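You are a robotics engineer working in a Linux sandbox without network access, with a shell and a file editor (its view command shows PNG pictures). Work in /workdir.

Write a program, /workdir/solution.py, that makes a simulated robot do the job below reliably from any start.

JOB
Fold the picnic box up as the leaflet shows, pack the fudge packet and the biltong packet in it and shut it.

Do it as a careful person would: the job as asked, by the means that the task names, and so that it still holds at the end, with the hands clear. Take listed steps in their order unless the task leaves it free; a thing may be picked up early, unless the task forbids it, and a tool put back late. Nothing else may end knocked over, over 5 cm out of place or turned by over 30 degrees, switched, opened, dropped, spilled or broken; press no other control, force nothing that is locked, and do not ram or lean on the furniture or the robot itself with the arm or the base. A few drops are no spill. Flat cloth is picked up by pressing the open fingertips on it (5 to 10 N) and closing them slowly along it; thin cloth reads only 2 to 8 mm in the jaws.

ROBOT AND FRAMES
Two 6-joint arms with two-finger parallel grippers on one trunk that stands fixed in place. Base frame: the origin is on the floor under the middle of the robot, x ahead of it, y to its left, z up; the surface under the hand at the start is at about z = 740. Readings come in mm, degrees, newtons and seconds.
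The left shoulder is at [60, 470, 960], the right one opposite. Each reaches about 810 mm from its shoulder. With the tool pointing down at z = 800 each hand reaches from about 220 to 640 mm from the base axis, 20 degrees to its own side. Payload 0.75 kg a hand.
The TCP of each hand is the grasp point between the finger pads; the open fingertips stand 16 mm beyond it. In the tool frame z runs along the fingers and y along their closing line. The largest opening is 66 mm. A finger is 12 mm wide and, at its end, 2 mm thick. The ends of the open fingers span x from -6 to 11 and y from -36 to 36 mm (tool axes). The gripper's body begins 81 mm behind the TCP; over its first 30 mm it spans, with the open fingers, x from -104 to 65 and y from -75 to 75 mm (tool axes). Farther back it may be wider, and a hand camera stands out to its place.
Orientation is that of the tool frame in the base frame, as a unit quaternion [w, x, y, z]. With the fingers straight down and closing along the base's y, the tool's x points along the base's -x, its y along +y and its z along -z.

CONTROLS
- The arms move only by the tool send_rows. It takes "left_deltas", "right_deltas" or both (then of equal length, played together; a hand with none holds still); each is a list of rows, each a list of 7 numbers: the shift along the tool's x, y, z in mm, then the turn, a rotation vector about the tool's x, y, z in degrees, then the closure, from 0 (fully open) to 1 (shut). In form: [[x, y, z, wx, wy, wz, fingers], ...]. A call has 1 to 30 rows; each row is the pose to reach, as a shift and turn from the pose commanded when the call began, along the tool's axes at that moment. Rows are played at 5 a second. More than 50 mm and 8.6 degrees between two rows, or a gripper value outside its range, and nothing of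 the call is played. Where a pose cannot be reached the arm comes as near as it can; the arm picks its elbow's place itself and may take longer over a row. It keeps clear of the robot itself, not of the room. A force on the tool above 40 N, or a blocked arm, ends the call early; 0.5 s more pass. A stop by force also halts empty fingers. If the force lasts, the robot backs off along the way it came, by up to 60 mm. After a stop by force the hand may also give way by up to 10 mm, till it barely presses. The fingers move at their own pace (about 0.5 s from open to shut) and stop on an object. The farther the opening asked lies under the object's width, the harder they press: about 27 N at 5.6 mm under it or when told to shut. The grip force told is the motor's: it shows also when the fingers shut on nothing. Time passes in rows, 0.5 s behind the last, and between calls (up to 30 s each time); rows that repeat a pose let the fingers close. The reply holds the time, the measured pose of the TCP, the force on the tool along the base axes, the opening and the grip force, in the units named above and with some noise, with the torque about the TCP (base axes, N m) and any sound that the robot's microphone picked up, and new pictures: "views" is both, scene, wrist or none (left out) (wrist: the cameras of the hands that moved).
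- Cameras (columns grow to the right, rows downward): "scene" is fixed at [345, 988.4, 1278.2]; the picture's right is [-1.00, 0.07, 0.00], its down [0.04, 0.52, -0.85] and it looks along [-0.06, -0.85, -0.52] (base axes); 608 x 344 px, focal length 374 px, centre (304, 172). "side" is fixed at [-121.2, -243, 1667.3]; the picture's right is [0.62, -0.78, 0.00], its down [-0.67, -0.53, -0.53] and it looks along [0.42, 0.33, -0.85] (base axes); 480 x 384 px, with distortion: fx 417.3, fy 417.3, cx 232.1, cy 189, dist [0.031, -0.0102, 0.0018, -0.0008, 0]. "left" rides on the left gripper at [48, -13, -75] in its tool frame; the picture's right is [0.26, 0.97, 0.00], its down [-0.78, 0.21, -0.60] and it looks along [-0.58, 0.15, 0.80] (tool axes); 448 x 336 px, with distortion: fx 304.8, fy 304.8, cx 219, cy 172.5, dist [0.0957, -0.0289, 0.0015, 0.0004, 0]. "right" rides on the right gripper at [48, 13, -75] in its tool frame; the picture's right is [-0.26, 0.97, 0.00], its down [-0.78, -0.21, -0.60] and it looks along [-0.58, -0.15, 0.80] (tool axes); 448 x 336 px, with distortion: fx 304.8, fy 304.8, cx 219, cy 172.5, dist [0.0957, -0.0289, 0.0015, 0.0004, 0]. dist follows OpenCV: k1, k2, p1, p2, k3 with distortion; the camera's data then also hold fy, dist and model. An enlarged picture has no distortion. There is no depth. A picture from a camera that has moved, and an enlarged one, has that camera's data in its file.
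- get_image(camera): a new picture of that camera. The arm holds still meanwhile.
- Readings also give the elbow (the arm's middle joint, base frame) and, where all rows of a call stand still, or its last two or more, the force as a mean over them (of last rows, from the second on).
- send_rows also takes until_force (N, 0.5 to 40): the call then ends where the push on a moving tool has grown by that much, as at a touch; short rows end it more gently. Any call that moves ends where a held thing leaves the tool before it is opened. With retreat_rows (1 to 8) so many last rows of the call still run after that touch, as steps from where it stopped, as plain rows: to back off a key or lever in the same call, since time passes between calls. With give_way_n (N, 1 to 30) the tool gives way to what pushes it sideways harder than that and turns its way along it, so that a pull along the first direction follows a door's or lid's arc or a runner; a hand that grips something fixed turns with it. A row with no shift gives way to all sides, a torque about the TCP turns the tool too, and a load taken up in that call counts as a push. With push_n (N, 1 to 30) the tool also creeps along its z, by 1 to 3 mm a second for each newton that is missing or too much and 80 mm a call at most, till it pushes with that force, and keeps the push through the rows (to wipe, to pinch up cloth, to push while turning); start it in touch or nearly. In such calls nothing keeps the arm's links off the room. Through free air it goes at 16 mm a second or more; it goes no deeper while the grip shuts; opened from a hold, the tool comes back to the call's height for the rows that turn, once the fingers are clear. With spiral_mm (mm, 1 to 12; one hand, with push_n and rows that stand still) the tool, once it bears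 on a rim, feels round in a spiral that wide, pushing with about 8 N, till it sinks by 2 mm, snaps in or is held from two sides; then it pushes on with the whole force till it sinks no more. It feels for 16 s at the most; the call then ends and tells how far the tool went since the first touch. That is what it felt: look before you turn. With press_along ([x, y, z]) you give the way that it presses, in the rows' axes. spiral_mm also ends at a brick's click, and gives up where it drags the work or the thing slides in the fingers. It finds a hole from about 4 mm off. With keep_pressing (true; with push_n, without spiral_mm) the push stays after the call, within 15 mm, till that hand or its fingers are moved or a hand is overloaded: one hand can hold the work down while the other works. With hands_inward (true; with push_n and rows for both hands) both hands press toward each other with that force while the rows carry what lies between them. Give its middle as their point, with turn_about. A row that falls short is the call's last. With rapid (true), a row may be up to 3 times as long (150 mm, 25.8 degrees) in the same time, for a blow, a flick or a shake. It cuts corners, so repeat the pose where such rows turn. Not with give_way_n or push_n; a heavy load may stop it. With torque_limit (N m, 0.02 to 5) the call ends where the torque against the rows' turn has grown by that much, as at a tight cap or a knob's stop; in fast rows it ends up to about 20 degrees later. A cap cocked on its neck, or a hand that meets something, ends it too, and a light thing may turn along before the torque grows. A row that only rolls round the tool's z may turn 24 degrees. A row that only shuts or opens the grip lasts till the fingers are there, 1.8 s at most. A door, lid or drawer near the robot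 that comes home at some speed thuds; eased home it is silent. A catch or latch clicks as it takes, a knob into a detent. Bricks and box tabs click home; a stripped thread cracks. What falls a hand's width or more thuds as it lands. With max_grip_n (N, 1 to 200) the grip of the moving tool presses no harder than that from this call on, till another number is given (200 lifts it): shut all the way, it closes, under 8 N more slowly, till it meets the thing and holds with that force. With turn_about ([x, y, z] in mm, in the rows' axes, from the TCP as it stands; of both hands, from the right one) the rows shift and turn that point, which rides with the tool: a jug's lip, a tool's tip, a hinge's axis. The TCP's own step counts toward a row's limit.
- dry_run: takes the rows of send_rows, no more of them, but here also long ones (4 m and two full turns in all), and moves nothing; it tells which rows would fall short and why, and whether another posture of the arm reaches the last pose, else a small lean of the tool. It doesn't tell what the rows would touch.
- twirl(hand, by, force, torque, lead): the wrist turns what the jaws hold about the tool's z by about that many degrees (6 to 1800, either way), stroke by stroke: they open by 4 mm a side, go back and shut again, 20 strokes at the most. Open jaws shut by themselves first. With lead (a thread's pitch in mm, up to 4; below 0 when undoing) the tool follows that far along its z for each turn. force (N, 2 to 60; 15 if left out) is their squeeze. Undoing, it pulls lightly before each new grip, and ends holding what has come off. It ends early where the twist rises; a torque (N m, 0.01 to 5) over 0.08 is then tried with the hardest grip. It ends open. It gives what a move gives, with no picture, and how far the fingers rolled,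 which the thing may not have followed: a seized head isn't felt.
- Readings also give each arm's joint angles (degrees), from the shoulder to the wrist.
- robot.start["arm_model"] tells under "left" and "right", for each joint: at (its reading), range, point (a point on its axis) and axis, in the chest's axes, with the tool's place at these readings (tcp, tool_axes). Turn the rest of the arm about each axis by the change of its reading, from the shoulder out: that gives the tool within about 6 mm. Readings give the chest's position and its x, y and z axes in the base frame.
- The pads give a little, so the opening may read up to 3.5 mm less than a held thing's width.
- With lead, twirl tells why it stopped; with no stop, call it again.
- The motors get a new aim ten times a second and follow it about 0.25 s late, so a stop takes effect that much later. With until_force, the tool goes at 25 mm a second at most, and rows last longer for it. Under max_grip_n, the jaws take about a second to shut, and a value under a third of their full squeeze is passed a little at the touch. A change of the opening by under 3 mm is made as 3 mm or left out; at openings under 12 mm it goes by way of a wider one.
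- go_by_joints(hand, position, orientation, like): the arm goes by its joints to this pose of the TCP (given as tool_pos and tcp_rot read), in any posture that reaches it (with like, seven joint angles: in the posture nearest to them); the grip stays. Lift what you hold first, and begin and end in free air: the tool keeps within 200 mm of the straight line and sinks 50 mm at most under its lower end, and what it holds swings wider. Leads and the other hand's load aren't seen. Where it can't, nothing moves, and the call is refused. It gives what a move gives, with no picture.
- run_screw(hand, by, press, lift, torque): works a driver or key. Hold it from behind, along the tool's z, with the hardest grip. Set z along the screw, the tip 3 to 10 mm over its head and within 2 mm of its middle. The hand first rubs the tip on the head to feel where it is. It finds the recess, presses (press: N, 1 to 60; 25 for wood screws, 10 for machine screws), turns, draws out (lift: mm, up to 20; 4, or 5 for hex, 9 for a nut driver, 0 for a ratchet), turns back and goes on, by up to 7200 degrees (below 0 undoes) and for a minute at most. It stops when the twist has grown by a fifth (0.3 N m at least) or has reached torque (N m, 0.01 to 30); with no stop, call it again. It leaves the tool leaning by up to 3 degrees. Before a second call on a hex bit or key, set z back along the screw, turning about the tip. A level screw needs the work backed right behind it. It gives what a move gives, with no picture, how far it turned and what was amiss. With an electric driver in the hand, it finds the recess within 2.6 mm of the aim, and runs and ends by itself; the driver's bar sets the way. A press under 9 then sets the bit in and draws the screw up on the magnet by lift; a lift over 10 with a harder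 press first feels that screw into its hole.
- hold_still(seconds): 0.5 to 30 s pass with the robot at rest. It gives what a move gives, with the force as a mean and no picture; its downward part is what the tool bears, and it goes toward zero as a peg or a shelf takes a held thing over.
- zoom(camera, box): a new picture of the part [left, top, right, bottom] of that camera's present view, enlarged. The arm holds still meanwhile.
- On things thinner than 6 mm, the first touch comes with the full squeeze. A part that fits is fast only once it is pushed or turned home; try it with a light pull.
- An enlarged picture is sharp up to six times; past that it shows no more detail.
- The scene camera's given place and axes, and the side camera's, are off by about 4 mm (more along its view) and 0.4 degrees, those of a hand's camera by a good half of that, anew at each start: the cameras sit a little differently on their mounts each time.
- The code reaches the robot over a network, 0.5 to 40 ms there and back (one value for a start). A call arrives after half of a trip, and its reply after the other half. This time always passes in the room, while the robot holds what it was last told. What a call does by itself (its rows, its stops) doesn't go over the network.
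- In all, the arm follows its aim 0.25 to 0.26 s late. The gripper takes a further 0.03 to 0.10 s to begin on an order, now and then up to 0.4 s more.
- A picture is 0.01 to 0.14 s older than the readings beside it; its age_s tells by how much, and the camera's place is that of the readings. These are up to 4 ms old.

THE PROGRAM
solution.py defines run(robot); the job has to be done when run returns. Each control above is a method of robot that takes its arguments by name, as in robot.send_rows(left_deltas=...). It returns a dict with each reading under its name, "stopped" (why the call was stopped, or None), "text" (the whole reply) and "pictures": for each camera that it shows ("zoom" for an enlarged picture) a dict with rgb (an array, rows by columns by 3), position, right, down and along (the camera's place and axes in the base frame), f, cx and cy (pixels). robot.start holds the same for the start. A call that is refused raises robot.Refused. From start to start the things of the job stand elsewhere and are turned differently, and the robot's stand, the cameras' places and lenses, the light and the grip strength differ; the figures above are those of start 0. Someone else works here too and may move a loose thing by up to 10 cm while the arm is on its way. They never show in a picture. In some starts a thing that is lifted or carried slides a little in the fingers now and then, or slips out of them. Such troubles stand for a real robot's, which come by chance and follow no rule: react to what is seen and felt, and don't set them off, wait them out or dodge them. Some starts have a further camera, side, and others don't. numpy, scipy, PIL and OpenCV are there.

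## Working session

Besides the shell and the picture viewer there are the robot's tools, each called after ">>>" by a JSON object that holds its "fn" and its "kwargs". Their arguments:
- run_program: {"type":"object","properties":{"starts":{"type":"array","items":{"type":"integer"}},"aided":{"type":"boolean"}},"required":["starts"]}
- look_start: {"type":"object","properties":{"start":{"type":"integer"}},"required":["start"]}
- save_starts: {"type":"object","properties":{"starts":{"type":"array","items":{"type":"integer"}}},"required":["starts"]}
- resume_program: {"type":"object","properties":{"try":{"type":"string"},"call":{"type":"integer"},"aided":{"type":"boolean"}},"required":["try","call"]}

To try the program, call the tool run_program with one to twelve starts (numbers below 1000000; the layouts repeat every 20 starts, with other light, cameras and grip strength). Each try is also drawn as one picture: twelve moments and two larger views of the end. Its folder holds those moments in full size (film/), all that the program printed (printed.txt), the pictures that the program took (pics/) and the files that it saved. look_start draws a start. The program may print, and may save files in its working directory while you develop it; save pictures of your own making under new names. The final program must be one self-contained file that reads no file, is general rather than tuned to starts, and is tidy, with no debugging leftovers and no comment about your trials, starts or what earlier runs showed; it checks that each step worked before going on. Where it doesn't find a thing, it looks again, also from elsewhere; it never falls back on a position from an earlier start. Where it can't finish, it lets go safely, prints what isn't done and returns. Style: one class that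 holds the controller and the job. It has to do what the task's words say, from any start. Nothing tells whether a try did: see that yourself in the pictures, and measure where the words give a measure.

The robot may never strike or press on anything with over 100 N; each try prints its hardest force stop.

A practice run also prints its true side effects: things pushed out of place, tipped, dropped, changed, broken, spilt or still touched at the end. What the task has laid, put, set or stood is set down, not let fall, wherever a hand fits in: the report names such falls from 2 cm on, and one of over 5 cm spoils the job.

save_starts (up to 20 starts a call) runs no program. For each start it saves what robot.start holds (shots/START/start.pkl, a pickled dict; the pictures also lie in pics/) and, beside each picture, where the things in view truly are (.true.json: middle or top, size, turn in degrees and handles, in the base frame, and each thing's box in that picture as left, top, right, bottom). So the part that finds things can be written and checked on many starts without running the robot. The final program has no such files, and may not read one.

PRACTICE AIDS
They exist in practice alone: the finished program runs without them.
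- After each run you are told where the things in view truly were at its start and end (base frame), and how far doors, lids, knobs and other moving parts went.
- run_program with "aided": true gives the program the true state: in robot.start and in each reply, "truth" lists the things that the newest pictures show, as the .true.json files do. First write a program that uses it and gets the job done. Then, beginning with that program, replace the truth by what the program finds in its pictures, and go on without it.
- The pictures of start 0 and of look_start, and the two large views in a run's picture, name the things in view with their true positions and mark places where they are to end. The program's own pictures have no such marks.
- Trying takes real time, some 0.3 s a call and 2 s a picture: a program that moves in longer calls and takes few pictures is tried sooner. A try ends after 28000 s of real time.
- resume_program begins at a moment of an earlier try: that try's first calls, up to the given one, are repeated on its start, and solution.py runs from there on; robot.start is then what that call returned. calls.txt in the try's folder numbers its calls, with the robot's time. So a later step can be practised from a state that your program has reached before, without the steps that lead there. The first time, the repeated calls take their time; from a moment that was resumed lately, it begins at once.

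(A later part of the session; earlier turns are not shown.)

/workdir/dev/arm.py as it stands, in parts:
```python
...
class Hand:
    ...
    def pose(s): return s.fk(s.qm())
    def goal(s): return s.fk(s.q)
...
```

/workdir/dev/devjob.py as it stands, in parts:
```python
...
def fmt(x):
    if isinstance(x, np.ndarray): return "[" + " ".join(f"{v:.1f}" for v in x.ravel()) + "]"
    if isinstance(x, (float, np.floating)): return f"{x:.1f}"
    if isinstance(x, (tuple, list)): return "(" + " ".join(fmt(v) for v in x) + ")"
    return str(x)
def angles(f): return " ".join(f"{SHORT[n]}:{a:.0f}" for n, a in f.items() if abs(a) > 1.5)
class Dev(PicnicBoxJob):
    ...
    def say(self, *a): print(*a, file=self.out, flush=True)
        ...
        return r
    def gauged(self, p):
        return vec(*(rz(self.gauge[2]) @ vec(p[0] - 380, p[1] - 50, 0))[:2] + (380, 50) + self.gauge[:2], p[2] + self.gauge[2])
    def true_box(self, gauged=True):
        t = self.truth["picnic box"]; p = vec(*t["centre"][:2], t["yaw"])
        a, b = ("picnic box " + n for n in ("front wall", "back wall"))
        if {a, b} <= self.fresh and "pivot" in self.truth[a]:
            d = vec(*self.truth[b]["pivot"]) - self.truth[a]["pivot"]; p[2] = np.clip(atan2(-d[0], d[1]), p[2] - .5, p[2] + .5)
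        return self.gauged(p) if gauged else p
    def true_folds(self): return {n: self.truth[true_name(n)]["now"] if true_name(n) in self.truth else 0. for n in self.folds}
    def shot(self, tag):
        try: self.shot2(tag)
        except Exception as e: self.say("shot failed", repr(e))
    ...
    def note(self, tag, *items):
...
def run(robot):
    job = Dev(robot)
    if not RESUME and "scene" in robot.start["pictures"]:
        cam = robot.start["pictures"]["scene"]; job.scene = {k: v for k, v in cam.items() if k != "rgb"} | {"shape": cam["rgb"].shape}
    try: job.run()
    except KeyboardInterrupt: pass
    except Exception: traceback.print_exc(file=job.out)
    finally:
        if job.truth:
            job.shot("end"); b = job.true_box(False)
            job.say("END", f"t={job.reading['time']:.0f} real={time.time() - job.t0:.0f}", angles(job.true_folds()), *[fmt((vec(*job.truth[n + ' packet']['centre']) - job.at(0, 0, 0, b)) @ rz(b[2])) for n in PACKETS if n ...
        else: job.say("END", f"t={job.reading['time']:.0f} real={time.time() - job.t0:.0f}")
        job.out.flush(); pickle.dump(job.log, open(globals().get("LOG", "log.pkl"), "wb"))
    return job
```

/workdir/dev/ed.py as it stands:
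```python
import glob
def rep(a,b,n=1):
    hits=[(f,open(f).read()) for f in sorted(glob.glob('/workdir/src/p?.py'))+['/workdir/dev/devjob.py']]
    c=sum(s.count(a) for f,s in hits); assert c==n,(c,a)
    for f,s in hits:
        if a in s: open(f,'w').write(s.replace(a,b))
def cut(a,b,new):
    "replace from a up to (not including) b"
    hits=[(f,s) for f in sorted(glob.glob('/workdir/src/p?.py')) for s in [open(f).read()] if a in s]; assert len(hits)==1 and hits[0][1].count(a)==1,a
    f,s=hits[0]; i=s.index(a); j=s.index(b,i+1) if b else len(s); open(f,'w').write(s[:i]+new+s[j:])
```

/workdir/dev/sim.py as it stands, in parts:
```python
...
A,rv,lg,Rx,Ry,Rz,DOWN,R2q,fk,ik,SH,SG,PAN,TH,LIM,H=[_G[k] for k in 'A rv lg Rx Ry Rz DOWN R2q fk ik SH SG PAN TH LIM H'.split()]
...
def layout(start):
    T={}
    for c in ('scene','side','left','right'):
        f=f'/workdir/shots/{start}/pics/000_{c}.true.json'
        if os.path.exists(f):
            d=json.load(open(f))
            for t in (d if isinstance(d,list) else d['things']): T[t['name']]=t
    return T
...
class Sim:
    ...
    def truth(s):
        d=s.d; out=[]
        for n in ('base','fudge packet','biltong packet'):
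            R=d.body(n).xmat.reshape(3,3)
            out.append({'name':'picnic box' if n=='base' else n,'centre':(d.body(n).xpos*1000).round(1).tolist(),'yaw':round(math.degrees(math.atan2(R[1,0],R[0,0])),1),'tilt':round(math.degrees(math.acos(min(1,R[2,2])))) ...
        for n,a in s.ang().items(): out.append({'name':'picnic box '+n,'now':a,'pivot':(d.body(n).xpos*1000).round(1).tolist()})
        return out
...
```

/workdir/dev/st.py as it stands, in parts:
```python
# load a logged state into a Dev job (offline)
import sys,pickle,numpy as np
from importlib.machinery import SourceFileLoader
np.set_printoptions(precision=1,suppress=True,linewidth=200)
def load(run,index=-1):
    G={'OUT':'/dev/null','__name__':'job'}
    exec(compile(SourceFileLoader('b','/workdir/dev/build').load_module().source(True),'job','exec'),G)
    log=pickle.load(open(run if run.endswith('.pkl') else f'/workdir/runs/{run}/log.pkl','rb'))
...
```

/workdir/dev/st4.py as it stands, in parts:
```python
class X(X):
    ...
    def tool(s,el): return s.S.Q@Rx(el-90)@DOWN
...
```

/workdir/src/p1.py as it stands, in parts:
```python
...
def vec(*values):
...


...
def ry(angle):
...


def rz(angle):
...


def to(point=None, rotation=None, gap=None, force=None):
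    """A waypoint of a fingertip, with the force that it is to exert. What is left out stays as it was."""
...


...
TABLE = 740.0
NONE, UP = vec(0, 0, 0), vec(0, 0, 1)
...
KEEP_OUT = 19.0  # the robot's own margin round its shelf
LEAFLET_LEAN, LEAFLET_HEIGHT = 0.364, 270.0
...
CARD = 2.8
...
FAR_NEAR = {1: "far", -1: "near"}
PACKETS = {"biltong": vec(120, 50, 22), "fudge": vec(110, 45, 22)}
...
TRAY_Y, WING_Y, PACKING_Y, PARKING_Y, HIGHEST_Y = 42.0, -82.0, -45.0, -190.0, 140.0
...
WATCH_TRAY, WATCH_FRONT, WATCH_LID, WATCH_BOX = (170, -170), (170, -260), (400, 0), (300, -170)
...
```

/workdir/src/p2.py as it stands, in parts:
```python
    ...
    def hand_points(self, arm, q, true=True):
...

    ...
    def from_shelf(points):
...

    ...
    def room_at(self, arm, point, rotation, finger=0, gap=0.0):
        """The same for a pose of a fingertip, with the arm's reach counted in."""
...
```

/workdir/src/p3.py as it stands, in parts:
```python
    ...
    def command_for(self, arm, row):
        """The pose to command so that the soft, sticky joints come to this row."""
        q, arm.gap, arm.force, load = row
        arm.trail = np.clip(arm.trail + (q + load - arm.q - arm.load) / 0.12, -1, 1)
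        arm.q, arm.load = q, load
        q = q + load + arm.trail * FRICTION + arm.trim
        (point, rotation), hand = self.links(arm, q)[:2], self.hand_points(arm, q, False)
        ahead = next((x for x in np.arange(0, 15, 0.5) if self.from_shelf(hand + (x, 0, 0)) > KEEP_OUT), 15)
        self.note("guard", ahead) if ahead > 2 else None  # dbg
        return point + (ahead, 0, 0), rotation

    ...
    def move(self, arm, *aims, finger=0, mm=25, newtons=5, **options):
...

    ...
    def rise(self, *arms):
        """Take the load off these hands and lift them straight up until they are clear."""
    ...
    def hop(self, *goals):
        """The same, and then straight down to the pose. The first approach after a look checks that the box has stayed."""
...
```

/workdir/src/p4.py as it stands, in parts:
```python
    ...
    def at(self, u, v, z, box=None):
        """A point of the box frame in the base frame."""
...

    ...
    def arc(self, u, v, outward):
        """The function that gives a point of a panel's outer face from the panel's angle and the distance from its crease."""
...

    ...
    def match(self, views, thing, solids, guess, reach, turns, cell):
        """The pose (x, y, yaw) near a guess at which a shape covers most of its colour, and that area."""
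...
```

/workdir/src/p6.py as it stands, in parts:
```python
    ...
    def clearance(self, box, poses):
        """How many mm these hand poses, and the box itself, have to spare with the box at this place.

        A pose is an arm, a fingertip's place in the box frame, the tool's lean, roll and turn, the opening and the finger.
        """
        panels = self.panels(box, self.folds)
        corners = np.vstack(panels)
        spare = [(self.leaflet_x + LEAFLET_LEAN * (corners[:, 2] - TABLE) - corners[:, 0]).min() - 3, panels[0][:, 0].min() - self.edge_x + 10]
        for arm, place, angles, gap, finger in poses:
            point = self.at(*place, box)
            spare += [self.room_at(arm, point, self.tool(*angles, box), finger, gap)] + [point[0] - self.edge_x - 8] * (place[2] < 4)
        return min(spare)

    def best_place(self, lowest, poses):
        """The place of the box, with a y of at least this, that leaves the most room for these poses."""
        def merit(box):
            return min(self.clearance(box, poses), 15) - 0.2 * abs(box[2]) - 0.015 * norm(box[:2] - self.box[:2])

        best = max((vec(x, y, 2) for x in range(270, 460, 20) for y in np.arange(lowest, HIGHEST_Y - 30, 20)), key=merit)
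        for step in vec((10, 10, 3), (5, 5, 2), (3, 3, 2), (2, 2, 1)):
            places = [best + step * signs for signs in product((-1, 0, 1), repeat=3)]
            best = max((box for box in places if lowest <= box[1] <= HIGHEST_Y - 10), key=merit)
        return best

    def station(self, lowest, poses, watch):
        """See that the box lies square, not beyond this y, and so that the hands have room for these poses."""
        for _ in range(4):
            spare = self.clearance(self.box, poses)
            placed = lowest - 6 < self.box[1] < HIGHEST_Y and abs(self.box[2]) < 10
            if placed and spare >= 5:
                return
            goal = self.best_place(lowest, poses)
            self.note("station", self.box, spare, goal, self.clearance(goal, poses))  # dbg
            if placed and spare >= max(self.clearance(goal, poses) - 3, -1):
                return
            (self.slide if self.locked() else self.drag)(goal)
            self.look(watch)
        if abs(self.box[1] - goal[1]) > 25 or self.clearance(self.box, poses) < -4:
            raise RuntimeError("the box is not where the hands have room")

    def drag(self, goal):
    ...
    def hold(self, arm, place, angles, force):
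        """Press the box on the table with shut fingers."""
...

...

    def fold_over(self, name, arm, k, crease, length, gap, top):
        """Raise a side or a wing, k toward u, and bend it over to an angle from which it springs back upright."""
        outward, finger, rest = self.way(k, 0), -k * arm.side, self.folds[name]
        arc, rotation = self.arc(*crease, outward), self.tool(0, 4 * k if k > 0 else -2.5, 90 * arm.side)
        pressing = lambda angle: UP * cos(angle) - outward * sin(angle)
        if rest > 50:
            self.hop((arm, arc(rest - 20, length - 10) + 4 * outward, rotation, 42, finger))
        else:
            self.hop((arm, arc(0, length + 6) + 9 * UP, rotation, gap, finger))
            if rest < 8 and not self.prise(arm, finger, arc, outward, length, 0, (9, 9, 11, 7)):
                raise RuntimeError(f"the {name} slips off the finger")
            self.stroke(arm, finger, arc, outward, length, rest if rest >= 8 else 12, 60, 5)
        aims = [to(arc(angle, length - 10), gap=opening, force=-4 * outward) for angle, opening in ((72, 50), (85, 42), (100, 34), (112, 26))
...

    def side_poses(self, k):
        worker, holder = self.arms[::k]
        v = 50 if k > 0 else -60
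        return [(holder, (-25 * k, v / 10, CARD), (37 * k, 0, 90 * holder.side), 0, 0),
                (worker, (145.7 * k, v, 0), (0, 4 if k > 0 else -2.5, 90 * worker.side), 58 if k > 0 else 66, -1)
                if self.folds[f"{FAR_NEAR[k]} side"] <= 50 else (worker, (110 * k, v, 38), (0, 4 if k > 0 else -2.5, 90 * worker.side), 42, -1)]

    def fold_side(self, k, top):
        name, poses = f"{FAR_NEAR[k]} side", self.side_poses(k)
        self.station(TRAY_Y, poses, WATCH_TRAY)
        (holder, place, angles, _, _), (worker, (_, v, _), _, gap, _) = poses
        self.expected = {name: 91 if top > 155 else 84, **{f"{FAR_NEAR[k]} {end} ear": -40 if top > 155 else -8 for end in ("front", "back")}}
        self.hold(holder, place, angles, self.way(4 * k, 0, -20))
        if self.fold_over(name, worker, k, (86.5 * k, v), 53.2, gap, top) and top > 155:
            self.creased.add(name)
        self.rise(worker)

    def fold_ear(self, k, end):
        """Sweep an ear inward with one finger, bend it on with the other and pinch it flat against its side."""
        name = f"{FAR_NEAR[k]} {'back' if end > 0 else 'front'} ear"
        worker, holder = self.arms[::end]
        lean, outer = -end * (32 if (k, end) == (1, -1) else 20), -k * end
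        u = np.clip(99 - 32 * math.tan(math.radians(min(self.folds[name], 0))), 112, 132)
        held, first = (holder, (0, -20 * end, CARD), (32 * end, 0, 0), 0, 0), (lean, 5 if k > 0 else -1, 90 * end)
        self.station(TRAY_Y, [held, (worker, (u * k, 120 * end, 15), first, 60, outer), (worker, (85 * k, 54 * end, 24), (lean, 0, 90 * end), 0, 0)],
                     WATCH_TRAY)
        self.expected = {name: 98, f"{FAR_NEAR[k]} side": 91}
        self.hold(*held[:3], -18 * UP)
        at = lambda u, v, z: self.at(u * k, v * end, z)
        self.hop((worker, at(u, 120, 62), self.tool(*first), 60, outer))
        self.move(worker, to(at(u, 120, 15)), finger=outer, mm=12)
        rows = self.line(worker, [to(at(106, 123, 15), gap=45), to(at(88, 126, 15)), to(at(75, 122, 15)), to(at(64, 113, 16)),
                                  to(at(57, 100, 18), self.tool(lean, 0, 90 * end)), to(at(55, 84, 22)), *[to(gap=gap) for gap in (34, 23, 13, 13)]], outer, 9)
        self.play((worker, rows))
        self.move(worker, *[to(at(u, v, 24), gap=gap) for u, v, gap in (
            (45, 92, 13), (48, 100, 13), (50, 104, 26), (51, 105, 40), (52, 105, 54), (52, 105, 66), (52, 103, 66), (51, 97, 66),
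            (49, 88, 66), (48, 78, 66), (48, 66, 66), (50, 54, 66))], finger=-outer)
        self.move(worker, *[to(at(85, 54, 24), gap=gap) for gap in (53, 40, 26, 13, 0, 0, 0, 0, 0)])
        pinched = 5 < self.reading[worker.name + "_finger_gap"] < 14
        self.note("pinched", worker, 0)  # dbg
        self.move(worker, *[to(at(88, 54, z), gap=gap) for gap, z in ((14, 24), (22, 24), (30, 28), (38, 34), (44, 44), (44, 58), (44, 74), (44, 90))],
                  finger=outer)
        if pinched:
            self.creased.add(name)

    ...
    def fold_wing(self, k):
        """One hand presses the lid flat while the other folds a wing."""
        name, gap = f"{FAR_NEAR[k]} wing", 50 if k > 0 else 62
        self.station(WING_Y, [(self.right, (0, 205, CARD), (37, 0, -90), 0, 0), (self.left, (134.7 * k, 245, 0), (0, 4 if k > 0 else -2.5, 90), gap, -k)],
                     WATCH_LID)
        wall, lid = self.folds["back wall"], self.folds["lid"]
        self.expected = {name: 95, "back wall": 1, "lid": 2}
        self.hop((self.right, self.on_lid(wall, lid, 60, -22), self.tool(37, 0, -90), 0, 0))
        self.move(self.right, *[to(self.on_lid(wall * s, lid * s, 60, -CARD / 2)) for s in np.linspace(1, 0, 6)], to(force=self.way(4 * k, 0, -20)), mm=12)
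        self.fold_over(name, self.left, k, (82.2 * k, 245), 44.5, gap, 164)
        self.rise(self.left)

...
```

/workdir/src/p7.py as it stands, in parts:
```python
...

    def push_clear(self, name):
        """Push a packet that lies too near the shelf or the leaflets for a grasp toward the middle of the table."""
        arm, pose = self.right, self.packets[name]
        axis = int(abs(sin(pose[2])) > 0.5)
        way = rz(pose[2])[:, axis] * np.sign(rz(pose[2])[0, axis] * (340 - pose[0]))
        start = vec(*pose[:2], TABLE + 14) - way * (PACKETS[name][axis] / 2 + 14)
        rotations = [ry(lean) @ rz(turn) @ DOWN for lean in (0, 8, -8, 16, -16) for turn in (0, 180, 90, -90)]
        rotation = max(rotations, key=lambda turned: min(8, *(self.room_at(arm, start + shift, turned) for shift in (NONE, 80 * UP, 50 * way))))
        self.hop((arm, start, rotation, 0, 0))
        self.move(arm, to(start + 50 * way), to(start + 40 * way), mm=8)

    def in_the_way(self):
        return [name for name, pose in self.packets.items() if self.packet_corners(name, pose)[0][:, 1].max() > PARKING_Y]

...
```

```bash
cd /workdir; sed -i "s|hits=\[(f,s) for f in sorted(glob.glob('/workdir/src/p?.py')) for s|hits=[(f,s) for f in sorted(glob.glob('/workdir/src/p?.py'))+['/workdir/dev/devjob.py'] for s|" dev/ed.py; python3 - <<'E'
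import sys; sys.path.insert(0,'/workdir/dev')
from ed import *
cut('''    finally:
        if job.truth:''','''    return job''','''    finally:
        try:
            job.say("END", f"t={job.reading['time']:.0f} real={time.time() - job.t0:.0f}")
            if job.truth:
                job.shot("end"); b = job.true_box(False)
                job.say("END", angles(job.true_folds()), *[fmt((vec(*job.truth[n + ' packet']['centre']) - job.at(0, 0, 0, b)) @ rz(b[2])) for n in PACKETS if n + ' packet' in job.truth])
        finally:
            job.out.flush(); pickle.dump(job.log, open(globals().get("LOG", "log.pkl"), "wb"))
''')
E
cat > dev/br <<'E'
#!/usr/bin/env python3
# br FILE... : brief view of out.txt: per step time, troubles
import sys,re,os
for f in sys.argv[1:]:
    p=f if os.path.isfile(f) else f'/workdir/runs/{f}/out.txt' if os.path.isdir(f'/workdir/runs/{f}') else f'/tmp/l/{f}.txt'
    out=[]; i=-1; st=0
    for l in open(p):
        l=l.rstrip(); m=re.match(r'\[(\d+)\]',l); n=m[1] if m else ''
        if ' STEP ' in l: i+=1; out.append(f'{"".join(w[0] for w in l.split("STEP ")[1].split(" |")[0].split())}@{n}')
        elif ' stroke ' in l: out.append("'" if float(re.search(r'gf ([\d.]+)',l)[1])>.7 else '.')
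        elif ' station ' in l: out.append('s')
        elif ' guard ' in l: out.append('g') if out[-1]!='g' else 0
        elif 'look BAD' in l or 'look FAILED' in l or 'look False' in l: out.append(f'<{l.split()[2]}@{n}>')
        elif 'TROUBLE' in l or 'GAVE UP' in l or 'STOP' in l: out.append('\n   !'+re.sub(r't=\d+ |, approached as far as the arm can','',l.split(' |')[0])[:150]+'\n   ')
        elif l.startswith(('END','Trace','  File','near')) or 'Error' in l or 's real' in l: out.append('\n   '+l[:260])
    print(f+':',' '.join(out).replace("' ","'").replace('. ','.'))
E
chmod +x dev/br; (dev/l2 a '0' STOP_AT=5 & dev/l2 b '8' STOP_AT=5; wait); dev/br a b
```

```text
Stopped: the box is not where the hands have room. Not done: fold the near side, fold the far side, fold the far front ear, fold the far back ear, fold the near front ear, fold the near back ear, clear the working area, roll the front wall over the ears, fold the back wall and the flap, fold the far wing, fold the near wing, lift the lid off the table, pack the biltong packet, pack the fudge packet, shut the lid.
a: ctwa@8 g btbir@48 s rtfs@64 ''ftns@83 s s s s 
   ![114] TROUBLE the box is not where the hands have room
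    s s s s 
   ![143] TROUBLE the box is not where the hands have room
    s s s s 
   ![172] TROUBLE the box is not where the hands have room
    s s s s 
   ![199] TROUBLE the box is not where the hands have room
    s s s s 
   ![227] TROUBLE the box is not where the hands have room
    
   ![228] GAVE UP the box is not where the hands have room
    
   END t=442 real=127 
   END fs:76 [-50.5 -263.3 11.0] [-118.5 -334.0 11.0] 
   128s real, 442s sim, peak 42 {'fudge packet|right finger1': 27.7, 'fudge packet|right finger-1': 27.4, 'biltong packet|right finger1': 6.7, 'biltong packet|right finger-1': 6.0, 'leaflet2|right front ear': 0.5, 'leaflet1|right lid wing': 3.6, 'inner wall|leafl 
   near {'right cam|shelf': (7, 15)}
b: ctwa@8 btbir@10 s s s s rtfs@41 s s s s ''ftns@88 s s s s 
   ![118] TROUBLE the box is not where the hands have room
    s s s s g 'g 'ftfs@163 s ftffe@185 
   END t=375 real=106 
   END fs:93 ns:89 fbe:-35 nbe:-35 ffe:-35 nfe:-35 [9.5 -397.2 11.0] [-133.2 -358.2 11.0] 
   106s real, 375s sim, peak 42 {'inner wall|leaflet2': 3.9, 'leaflet2|right front ear': 0.2, 'leaflet1|left rail': 4.5} 
   near {'left rail|leaflet1': (0, 183)}
```

```bash
cd /workdir; grep -v "missing\|engaged\|released\| fit " /tmp/l/a.txt | cut -c1-200 | sed -n 5,32p; grep "station" /tmp/l/a.txt /tmp/l/b.txt | cut -c1-120 | sed -n '2,4p;22,32p'; dev/build dev STOP_AT=1
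```

```text
table 471.0 109.0 -348.0
[8] t=23 real=10 STEP clear the working area |  [0.0 0.0 0.0]
[9] t=26 packet biltong [347.0 -193.1 -80.3] 6874.0 ERR [-0.1 1.1 0.4] z 751.0 tilt 0
[10] t=28 packet fudge [224.0 -143.2 84.0] 6101.5 ERR [0.1 0.6 -0.3] z 751.0 tilt 0
[10] t=28 guard 14.0 |  [0.0 0.0 0.0]
[10] t=28 guard 14.0 |  [0.0 0.0 0.0]
[11] t=31 guard 14.0 |  [0.0 0.0 0.0]
[11] t=31 guard 13.5 |  [0.0 0.0 0.0]
[11] t=31 guard 11.5 |  [0.0 0.0 0.0]
[11] t=31 guard 14.5 |  [0.0 0.0 0.0]
[12] t=32 guard 15 |  [0.0 0.0 0.0]
[13] t=33 guard 15 |  [0.0 0.0 0.0]
      moved fudge packet [228.9, -143.7, 750.9] -96.0 -> [217.3, -143.9, 764.9] -91.8 tilt 57
[14] t=34 guard 14.5 |  [0.0 0.0 0.0]
      moved fudge packet [217.3, -143.9, 764.9] -91.8 -> [238.9, -143.8, 751.0] -92.5 tilt 0
[15] t=35 guard 15 |  [0.0 0.0 0.0]
[15] t=35 guard 15 |  [0.0 0.0 0.0]
[15] t=35 guard 10.0 |  [0.0 0.0 0.0]
[15] t=35 guard 3.0 |  [0.0 0.0 0.0]
      moved fudge packet [238.9, -143.8, 751.0] -92.5 -> [260.4, -143.7, 751.0] -89.9 tilt 0
[18] t=42 packet biltong [347.0 -193.3 -80.3] 6872.2 ERR [-0.1 0.9 0.4] z 751.0 tilt 0
[19] t=43 packet fudge [255.0 -143.2 90.0] 5123.1 ERR [-0.3 0.1 -0.4] z 751.0 tilt 0
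[24] t=48 packet biltong [347.0 -194.6 -80.3] 5975.3 ERR [-0.1 -0.4 0.4] z 751.0 tilt 0
[27] t=53 gripped R + [96.5 -380.1 6.1] - [48.3 -393.5 6.1] err [-0.4 0.1 0.1] F [-1.6 -0.6 8.1] gap 50.0 gf 5.5 |  [0.0 0.0 0.0]
      moved biltong packet [351.3, -195.3, 751.0] 99.5 -> [351.7, -194.9, 781.6] 99.5 tilt 0
      moved biltong packet [351.7, -194.9, 781.6] 99.5 -> [354.2, -224.5, 781.5] 180.0 tilt 0
[29] t=57 carried R + [75.9 -390.5 36.4] - [81.0 -440.3 36.3] err [-0.3 0.4 0.4] F [7.9 9.7 -7.6] gap 50.0 gf 5.5 |  [0.0 0.0 0.0]
      moved biltong packet [354.2, -224.5, 781.5] 180.0 -> [353.5, -225.1, 751.0] -179.9 tilt 0
/tmp/l/a.txt:[83] t=166 station [296.1 69.5 8.4] -37.4 [370.0 66.0 6.0] -6.6 | fs:76 [0.1 0.0 -0.0]
/tmp/l/a.txt:[90] t=181 station [367.6 65.8 6.8] -7.7 [370.0 46.0 6.0] -6.5 | fs:76 [0.2 -0.1 -0.0]
/tmp/l/a.txt:[98] t=195 station [369.0 49.2 6.7] -5.9 [370.0 46.0 6.0] -6.6 | fs:76 [0.2 -0.1 -0.0]
/tmp/l/b.txt:[11] t=30 station [256.3 70.5 11.0] -24.5 [299.0 73.0 10.0] 14.1 |  [0.2 0.0 0.0]
/tmp/l/b.txt:[18] t=44 station [296.0 74.2 10.1] 13.1 [299.0 75.0 10.0] 14.1 |  [0.4 0.0 0.0]
/tmp/l/b.txt:[25] t=57 station [298.1 75.6 10.2] 15.2 [299.0 75.0 10.0] 14.1 |  [0.4 -0.1 0.0]
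/tmp/l/b.txt:[31] t=70 station [298.3 76.0 10.2] 15.0 [299.0 77.0 10.0] 14.1 |  [0.3 0.1 0.0]
/tmp/l/b.txt:[41] t=98 station [298.4 76.4 10.3] 15.0 [297.0 77.0 10.0] 14.2 |  [0.3 0.2 0.0]
/tmp/l/b.txt:[47] t=110 station [298.6 76.8 10.3] 14.9 [297.0 77.0 10.0] 14.2 |  [0.2 0.1 -0.0]
/tmp/l/b.txt:[54] t=124 station [298.7 77.2 10.3] 14.8 [297.0 77.0 10.0] 14.2 |  [0.2 0.3 0.0]
/tmp/l/b.txt:[61] t=137 station [298.8 77.7 10.4] 14.8 [297.0 78.0 10.0] 14.2 |  [0.3 0.1 0.0]
/tmp/l/b.txt:[88] t=187 station [299.1 79.2 10.5] -40.3 [372.0 93.0 6.0] -3.5 | fs:76 [0.2 0.1 0.0]
/tmp/l/b.txt:[96] t=203 station [367.9 93.1 6.6] -6.3 [372.0 93.0 6.0] -3.5 | fs:76 [0.4 -0.2 0.1]
/tmp/l/b.txt:[104] t=217 station [369.3 93.7 6.2] -5.4 [372.0 93.0 6.0] -3.5 | fs:76 [0.4 -0.3 0.0]
1571 lines
```

>>> {"fn": "run_program", "kwargs": {"starts": [12], "aided": true}}

```text
start 12: the program ran to its end; ended at 61 s after 27 calls; force stops 0; side effects: none; picture: runs/054_start12/film.png
truly, at the start (base frame, mm): picnic box middle [375.0, 124.0, 741.0], turned 8.0 degrees; fudge packet middle [304.0, -193.0, 751.0], turned -94.0 degrees; picnic box inside top [375.0, 126.0, 743.0], turned 8.0 degrees; biltong packet middle [424.0, -258.0, 751.0], turned 177.0 degrees; picnic box left side middle [263.0, 109.0, 741.0], turned to 0.0 degrees (shut 90.0, open 0.0); picnic box front wall middle [391.0, 7.0, 741.0], turned to -0.0 degrees (shut 90.0, open 0.0); picnic box left front ear middle [279.0, -7.0, 741.0], turned to -0.0 degrees (shut 90.0, open 0.0); picnic box wall top middle [395.0, -22.0, 741.0], turned to -0.0 degrees (shut 90.0, open 0.0); picnic box inner wall middle [399.0, -52.0, 741.0], turned to -0.0 degrees (shut 90.0, open 0.0); picnic box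 right side middle [487.0, 140.0, 741.0], turned to 0.0 degrees (shut 90.0, open 0.0); picnic box back wall middle [359.0, 242.0, 741.0], turned to -0.0 degrees (shut 90.0, open 0.0); picnic box right front ear middle [503.0, 23.0, 741.0], turned to -0.0 degrees (shut 90.0, open 0.0); picnic box left back ear middle [247.0, 225.0, 741.0], turned to 0.0 degrees (shut 90.0, open 0.0); picnic box right back ear middle [471.0, 256.0, 741.0], turned to 0.0 degrees (shut 90.0, open 0.0); picnic box lid middle [344.0, 354.0, 741.0], turned to 0.0 degrees (shut 90.0, open 0.0); soap mould leaflet middle [676.0, -126.0, 873.0], turned 90.0 degrees
truly, at the end (base frame, mm): picnic box middle [375.0, 124.0, 741.0], turned 8.0 degrees; fudge packet middle [305.0, -256.0, 751.0], turned -90.0 degrees; picnic box inside top [375.0, 126.0, 743.0], turned 8.0 degrees; biltong packet middle [424.0, -258.0, 751.0], turned 177.0 degrees; picnic box back wall middle [359.0, 242.0, 741.0], turned to -0.0 degrees (shut 90.0, open 0.0); picnic box lid middle [344.0, 354.0, 741.0], turned to 0.0 degrees (shut 90.0, open 0.0); picnic box right back ear middle [471.0, 256.0, 741.0], turned to 0.0 degrees (shut 90.0, open 0.0); picnic box right lid wing middle [445.0, 371.0, 741.0], turned to 0.0 degrees (shut 90.0, open 0.0); picnic box left back ear middle [247.0, 225.0, 741.0], turned to 0.0 degrees (shut 90.0, open 0.0); picnic box left lid wing middle [242.0, 343.0, 741.0], turned to 0.0 degrees (shut 90.0, open 0.0); picnic box lid flap middle [329.0, 461.0, 741.0], turned to 0.0 degrees (shut 90.0, open 0.0); picnic box right side middle [487.0, 140.0, 741.0], turned to 0.0 degrees (shut 90.0, open 0.0); picnic box left side middle [263.0, 109.0, 741.0], turned to 0.0 degrees (shut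 90.0, open 0.0); picnic box leaflet middle [674.0, 311.0, 873.0], turned -90.0 degrees; picnic box front wall middle [391.0, 7.0, 741.0], turned to -0.0 degrees (shut 90.0, open 0.0); picnic box right front ear middle [503.0, 23.0, 741.0], turned to -0.0 degrees (shut 90.0, open 0.0)
truly, parts that move: picnic box left side turns from 90 (shut) to 0 (open) degrees: 0 at the start, 0 to 0 on the way, 0 at the end; picnic box front wall turns from 90 (shut) to 0 (open) degrees: -0 at the start, -0 to -0 on the way, -0 at the end; picnic box left front ear turns from 90 (shut) to 0 (open) degrees: -0 at the start, -0 to -0 on the way, -0 at the end; picnic box wall top turns from 90 (shut) to 0 (open) degrees: -0 at the start, -0 to -0 on the way, -0 at the end; picnic box inner wall turns from 90 (shut) to 0 (open) degrees: -0 at the start, -0 to -0 on the way, -0 at the end; picnic box right side turns from 90 (shut) to 0 (open) degrees: 0 at the start, 0 to 0 on the way, 0 at the end; picnic box back wall turns from 90 (shut) to 0 (open) degrees: -0 at the start, -0 to -0 on the way, -0 at the end; picnic box right front ear turns from 90 (shut) to 0 (open) degrees: -0 at the start, -0 to -0 on the way, -0 at the end
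```

```bash
cd /workdir; cat > /tmp/t1.py <<'E'
import sys; sys.path.insert(0,'/workdir/dev')
from st import *
G,J,log=load('/tmp/l/a.pkl',0); globals().update({k:v for k,v in G.items() if k[0]!='_'})
arm=J.right; pose=J.packets['fudge']; print(pose, arm.fix)
way=rz(pose[2])[:,1]*np.sign(rz(pose[2])[0,1]*(340-pose[0]))
for back,z in((14,14),):
  start=vec(*pose[:2],TABLE+z)-way*(22.5+back)
  for lean in (0,8,16,24,32):
    print(back,lean,[[round(J.room_at(arm,start+s,ry(lean)@rz(t)@DOWN)) for s in (NONE,40*UP,80*UP,50*way)] for t in (0,180,90,-90)])
E
python3 /tmp/t1.py; python3 - <<'E'
import sys; sys.path.insert(0,'/workdir/dev')
from sim import layout
for k in range(20):
    T=layout(k); print(k,[(n[:3],T[n]['centre'][:2],T[n]['yaw']) for n in ('picnic box','biltong packet','fudge packet') if n in T])
E
```

```text
[ 224. -143.   84.] [-0.5 -0.8  0.4 -4.6 -0.5 -2.2  2.1 -2.1  1.   0.7 -0.3 -0.8 -0.   0.   0. ]
14 0 [[-24, -20, -15, -9], [-24, -20, -15, 20], [-35, -34, -20, -10], [-35, -34, -20, -9]]
14 8 [[-14, -14, -14, 6], [-15, -14, -14, 33], [-40, -40, -13, 3], [-40, -40, -13, 3]]
14 16 [[-7, -13, -13, 22], [-7, -13, -13, 36], [-34, -34, -7, 13], [-34, -34, -7, 14]]
14 24 [[-2, -11, -11, 31], [-2, -12, -11, 32], [-28, -36, -1, 18], [-27, -35, -1, 18]]
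14 32 [[2, -10, -8, 27], [2, -10, -8, 28], [-23, -32, 5, 21], [-23, -32, 5, 21]]
0 [('pic', [320.0, 197.0], -6.0), ('bil', [352.0, -195.0], 99.0), ('fud', [229.0, -144.0], -96.0)]
1 [('pic', [281.0, 186.0], 19.0), ('bil', [397.0, -139.0], -61.0), ('fud', [292.0, -224.0], 102.0)]
2 [('pic', [382.0, 243.0], 18.0), ('bil', [508.0, -43.0], -108.0), ('fud', [344.0, -33.0], -106.0)]
3 [('pic', [364.0, 154.0], 9.0), ('bil', [428.0, -137.0], -129.0), ('fud', [314.0, -134.0], -92.0)]
4 [('pic', [372.0, 127.0], -5.0), ('bil', [425.0, -211.0], 67.0), ('fud', [306.0, -151.0], -95.0)]
5 [('pic', [385.0, 211.0], -1.0), ('bil', [418.0, -70.0], 179.0), ('fud', [255.0, -66.0], -107.0)]
6 [('pic', [373.0, 155.0], -4.0), ('bil', [429.0, -187.0], 46.0), ('fud', [315.0, -164.0], -99.0)]
7 [('pic', [311.0, 183.0], 21.0), ('bil', [422.0, -116.0], -23.0), ('fud', [271.0, -107.0], 130.0)]
8 [('pic', [259.0, 76.0], 12.0), ('bil', [379.0, -287.0], -66.0), ('fud', [234.0, -258.0], -68.0)]
9 [('pic', [361.0, 187.0], 13.0), ('bil', [416.0, -178.0], -120.0), ('fud', [318.0, -131.0], -92.0)]
10 [('pic', [367.0, 135.0], -14.0), ('bil', [491.0, -265.0], -20.0), ('fud', [364.0, -205.0], -103.0)]
11 [('pic', [354.0, 186.0], 4.0), ('bil', [377.0, -180.0], 68.0), ('fud', [262.0, -77.0], -112.0)]
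12 [('pic', [375.0, 124.0], 8.0), ('bil', [424.0, -258.0], 177.0), ('fud', [304.0, -193.0], -94.0)]
13 [('pic', [371.0, 88.0], -17.0), ('bil', [411.0, -328.0], 89.0), ('fud', [321.0, -250.0], -107.0)]
14 [('pic', [333.0, 95.0], 23.0), ('bil', [406.0, -270.0], 81.0), ('fud', [293.0, -279.0], -90.0)]
15 [('pic', [336.0, 21.0], 0.0), ('bil', [338.0, -355.0], -135.0), ('fud', [317.0, -226.0], -157.0)]
16 [('pic', [378.0, 150.0], 30.0), ('bil', [443.0, -144.0], -18.0), ('fud', [401.0, -290.0], 172.0)]
17 [('pic', [400.0, 122.0], 0.0), ('bil', [479.0, -295.0], 145.0), ('fud', [361.0, -174.0], 73.0)]
18 [('pic', [363.0, 75.0], 3.0), ('bil', [460.0, -203.0], 93.0), ('fud', [327.0, -161.0], 175.0)]
19 [('pic', [365.0, 109.0], 34.0), ('bil', [483.0, -143.0], -59.0), ('fud', [371.0, -221.0], 112.0)]
```

```bash
cd /workdir; cat > /tmp/e.py <<'E'
import sys; sys.path.insert(0,'/workdir/dev')
from ed import *
rep('''        ahead = next((x for x in np.arange(0, 15, 0.5) if self.from_shelf(hand + (x, 0, 0)) > KEEP_OUT), 15)
        self.note("guard", ahead) if ahead > 2 else None  # dbg
''','''        ahead = next((x for x in np.arange(0, 6, 0.5) if self.from_shelf(hand + (x, 0, 0)) > KEEP_OUT), 6)
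        self.tight(arm, ahead)  # dbg
''')
rep('''    def gauged(self, p):''','''    def tight(self, arm, ahead):
        P = self.hand_points(arm, arm.q); h = P[:, 2] - TABLE; leaf = np.maximum(self.leaflet_x + LEAFLET_LEAN * h - P[:, 0], h - LEAFLET_HEIGHT).min()
        if (ahead > 2 or leaf < 3) and getattr(self, "said", None) != (self.n, ahead > 2, ahead > 5): self.said = self.n, ahead > 2, ahead > 5; self.say(f"[{self.n}] guard {arm.name} shelf {ahead} leaflet {leaf:.0f}")
    def gauged(self, p):''')
cut('''    def push_clear(self, name):''','''    def in_the_way(''','''    def draw_clear(self, name):
        """A packet lies too near the shelf or the leaflets for a grasp: draw it off by a light touch on its top."""
        arm, top = self.right, vec(*self.packets[name][:2], TABLE + PACKETS[name][2])
        way = vec(np.sign(350 - top[0]), 0, 0)
        rotations = [ry(lean) @ rz(turn) @ DOWN for lean in (0, 8, -8, 16, -16, 24, -24) for turn in (0, 180, 90, -90)]
        rotation = max(rotations, key=lambda turned: min(8, *(self.room_at(arm, top + shift, turned) for shift in (NONE, 70 * UP, 40 * way))))
        self.hop((arm, top + 12 * UP, rotation, 0, 0))
        self.move(arm, to(top), to(force=-4 * UP), to(force=2 * way - 4 * UP), to(top + 40 * way), mm=5, newtons=2)
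        self.note("drawn", arm, 0)  # dbg
        self.move(arm, to(force=NONE), to(top + 40 * way + 12 * UP), mm=6, newtons=3)

''')
rep('push_clear','draw_clear',2)
rep('''- corners[:, 0]).min() - 3, panels''','''- corners[:, 0]).min(), panels''')
rep('''            best = max((box for box in places if lowest <= box[1] <= HIGHEST_Y - 10), key=merit)''','''            best = max((box for box in places if lowest <= box[1] <= HIGHEST_Y - 10 and abs(box[2]) < 10), key=merit)''')
rep('''HIGHEST_Y and abs(self.box[2]) < 10
''','''HIGHEST_Y and abs(self.box[2]) < 12
''')
rep('''            if placed and spare >= max(self.clearance(goal, poses) - 3, -1):
                return
''','''            if placed and spare >= self.clearance(goal, poses) - 2.5 - attempt:
                return
''')
rep('''        for _ in range(4):
            spare = self.clearance(self.box, poses)''','''        for attempt in range(4):
            spare = self.clearance(self.box, poses)''')
rep('''        if abs(self.box[1] - goal[1]) > 25 or self.clearance(self.box, poses) < -4:
            raise RuntimeError("the box is not where the hands have room")
''','''        raise RuntimeError("the box is not where the hands have room")
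''')
cut('''    def side_poses(self, k):''','''    def fold_ear(''','''    def side_poses(self, k):
        """The holding hand's pose, and the outermost ones of the working hand."""
        worker, holder = self.arms[::k]
        v, angles = (50, (0, 4, 90)) if k > 0 else (-60, (0, -2.5, -94))
        first = ((145.7 * k, v, 0), angles, 58 if k > 0 else 66) if self.folds[f"{FAR_NEAR[k]} side"] <= 50 else ((112 * k, v, 38), angles, 42)
        return [(holder, (-25 * k, v / 10, CARD), (37 * k, 0, 90 * holder.side), 0, 0), (worker, *first, -1), (worker, (88 * k, v, 44), angles, 44, 1)]

    def fold_side(self, k, top):
        name, poses = f"{FAR_NEAR[k]} side", self.side_poses(k)
        self.station(TRAY_Y, poses, WATCH_TRAY)
        (holder, place, leaning, _, _), (worker, (_, v, _), angles, gap, _), _ = poses
        self.expected = {name: 91 if top > 155 else 80, **{f"{FAR_NEAR[k]} {end} ear": -40 if top > 155 else 0 for end in ("front", "back")}}
        self.hold(holder, place, leaning, self.way(4 * k, 0, -20))
        if self.fold_over(name, worker, k, (86.5 * k, v), 53.2, self.tool(*angles), gap, top) and top > 155:
            self.creased.add(name)
        self.rise(worker)

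''')
rep('''    def fold_over(self, name, arm, k, crease, length, gap, top):''','''    def fold_over(self, name, arm, k, crease, length, rotation, gap, top):''')
rep('''        arc, rotation = self.arc(*crease, outward), self.tool(0, 4 * k if k > 0 else -2.5, 90 * arm.side)
''','''        arc = self.arc(*crease, outward)
''')
rep('''        name, gap = f"{FAR_NEAR[k]} wing", 50 if k > 0 else 62
        self.station(WING_Y, [(self.right, (0, 205, CARD), (37, 0, -90), 0, 0), (self.left, (134.7 * k, 245, 0), (0, 4 if k > 0 else -2.5, 90), gap, -k)],
                     WATCH_LID)
''','''        name, (angles, gap) = f"{FAR_NEAR[k]} wing", ((0, 4, 90), 50) if k > 0 else ((0, -2.5, 90), 62)
        self.station(WING_Y, [(self.right, (0, 205, CARD), (37, 0, -90), 0, 0), (self.left, (132.7 * k, 245, 0), angles, gap, -k)], WATCH_LID)
''')
rep('''(82.2 * k, 245), 44.5, gap, 164)''','''(82.2 * k, 245), 44.5, self.tool(*angles), gap, 164)''')
E
python3 /tmp/e.py && { (dev/l2 a '0' & dev/l2 b '8' ; wait) >/dev/null; dev/br a b; }
```

```text
a: ctwa@8 btbir@45 s rtfs@60 ''ftns@80 s s g 'g 'ftfs@107 s ftffe@130 s ftfbe@152 s ftnfe@173 s ftnbe@194 s s ctwa@213 rtfwote@215 s .'ftbwatf@267 'ctwa@290 ftfw@292 s ''ftnw@335 s ...''<BAD@376> s s s s 
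   ![463] GAVE UP it does not stay as it should
    
   END t=928 real=196 
   END fs:89 ns:89 fbe:78 nbe:86 ffe:90 nfe:90 fw:89 wt:90 iw:90 bw:8 l:2 fwg:95 nwg:90 fl:66 [113.7 -116.2 11.0] [82.7 -210.5 11.0] 
   196s real, 928s sim, peak 37 {'fudge packet|right finger1': 8.9, 'fudge packet|right finger-1': 8.7, 'biltong packet|right finger1': 5.6, 'biltong packet|right finger-1': 6.0, 'leaflet2|right front ear': 0.2, 'inner wall|leaflet2': 2.1, 'leaflet1|right lid win 
   near {'right mount|right back ear': (0, 463), 'left cam|right rail': (4, 372), 'left rail|right cam': (4, 372), 'left finger-1|right cam': (6, 371), 'left cam|right cam': (0, 374), 'left cam|right finger-1': (7, 374), 'right mount|right side': (0, 399), 'left 
b: ctwa@8 btbir@10 s rtfs@22 ''ftns@42 s s g 'g 'ftfs@70 s ftffe@93 s ftfbe@118 ftnfe@132 s ftnbe@153 s s ctwa@172 rtfwote@174 s .'ftbwatf@228 'ctwa@251 ftfw@253 s ''ftnw@296 s ....
   ![327] TROUBLE the near wing slips off the finger
    <BAD@335> s '<BAD@360> s <BAD@381> ltlott@381 ptbp@381 s ptfp@405 stl@429 <BAD@450> <BAD@472> <BAD@492> <BAD@512> 
   ![512] GAVE UP it does not stay as it should
    
   END t=1029 real=246 
   END fs:89 ns:89 fbe:91 nbe:99 ffe:90 nfe:90 fw:89 wt:90 iw:90 bw:25 l:82 fwg:96 nwg:95 fl:68 [28.7 -20.1 13.9] [-43.8 -24.3 13.9] 
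   247s real, 1029s sim, peak 40 {'inner wall|leaflet2': 4.5, 'leaflet2|right front ear': 0.1, 'right back ear|right mount': 5.6, 'biltong packet|right finger1': 6.2, 'biltong packet|right finger-1': 5.6, 'base|biltong packet': 10.8, 'fudge packet|right finger1': 
   near {'right mount|right back ear': (0, 360), 'right mount|right side': (0, 381), 'left rail|right cam': (10, 358), 'left cam|right rail': (10, 358), 'left cam|right cam': (4, 379), 'left cam|right finger-1': (11, 357), 'left cam|right finger1': (12, 357)}
```

```bash
cd /workdir; dev/build dev
```

```text
1571 lines
```

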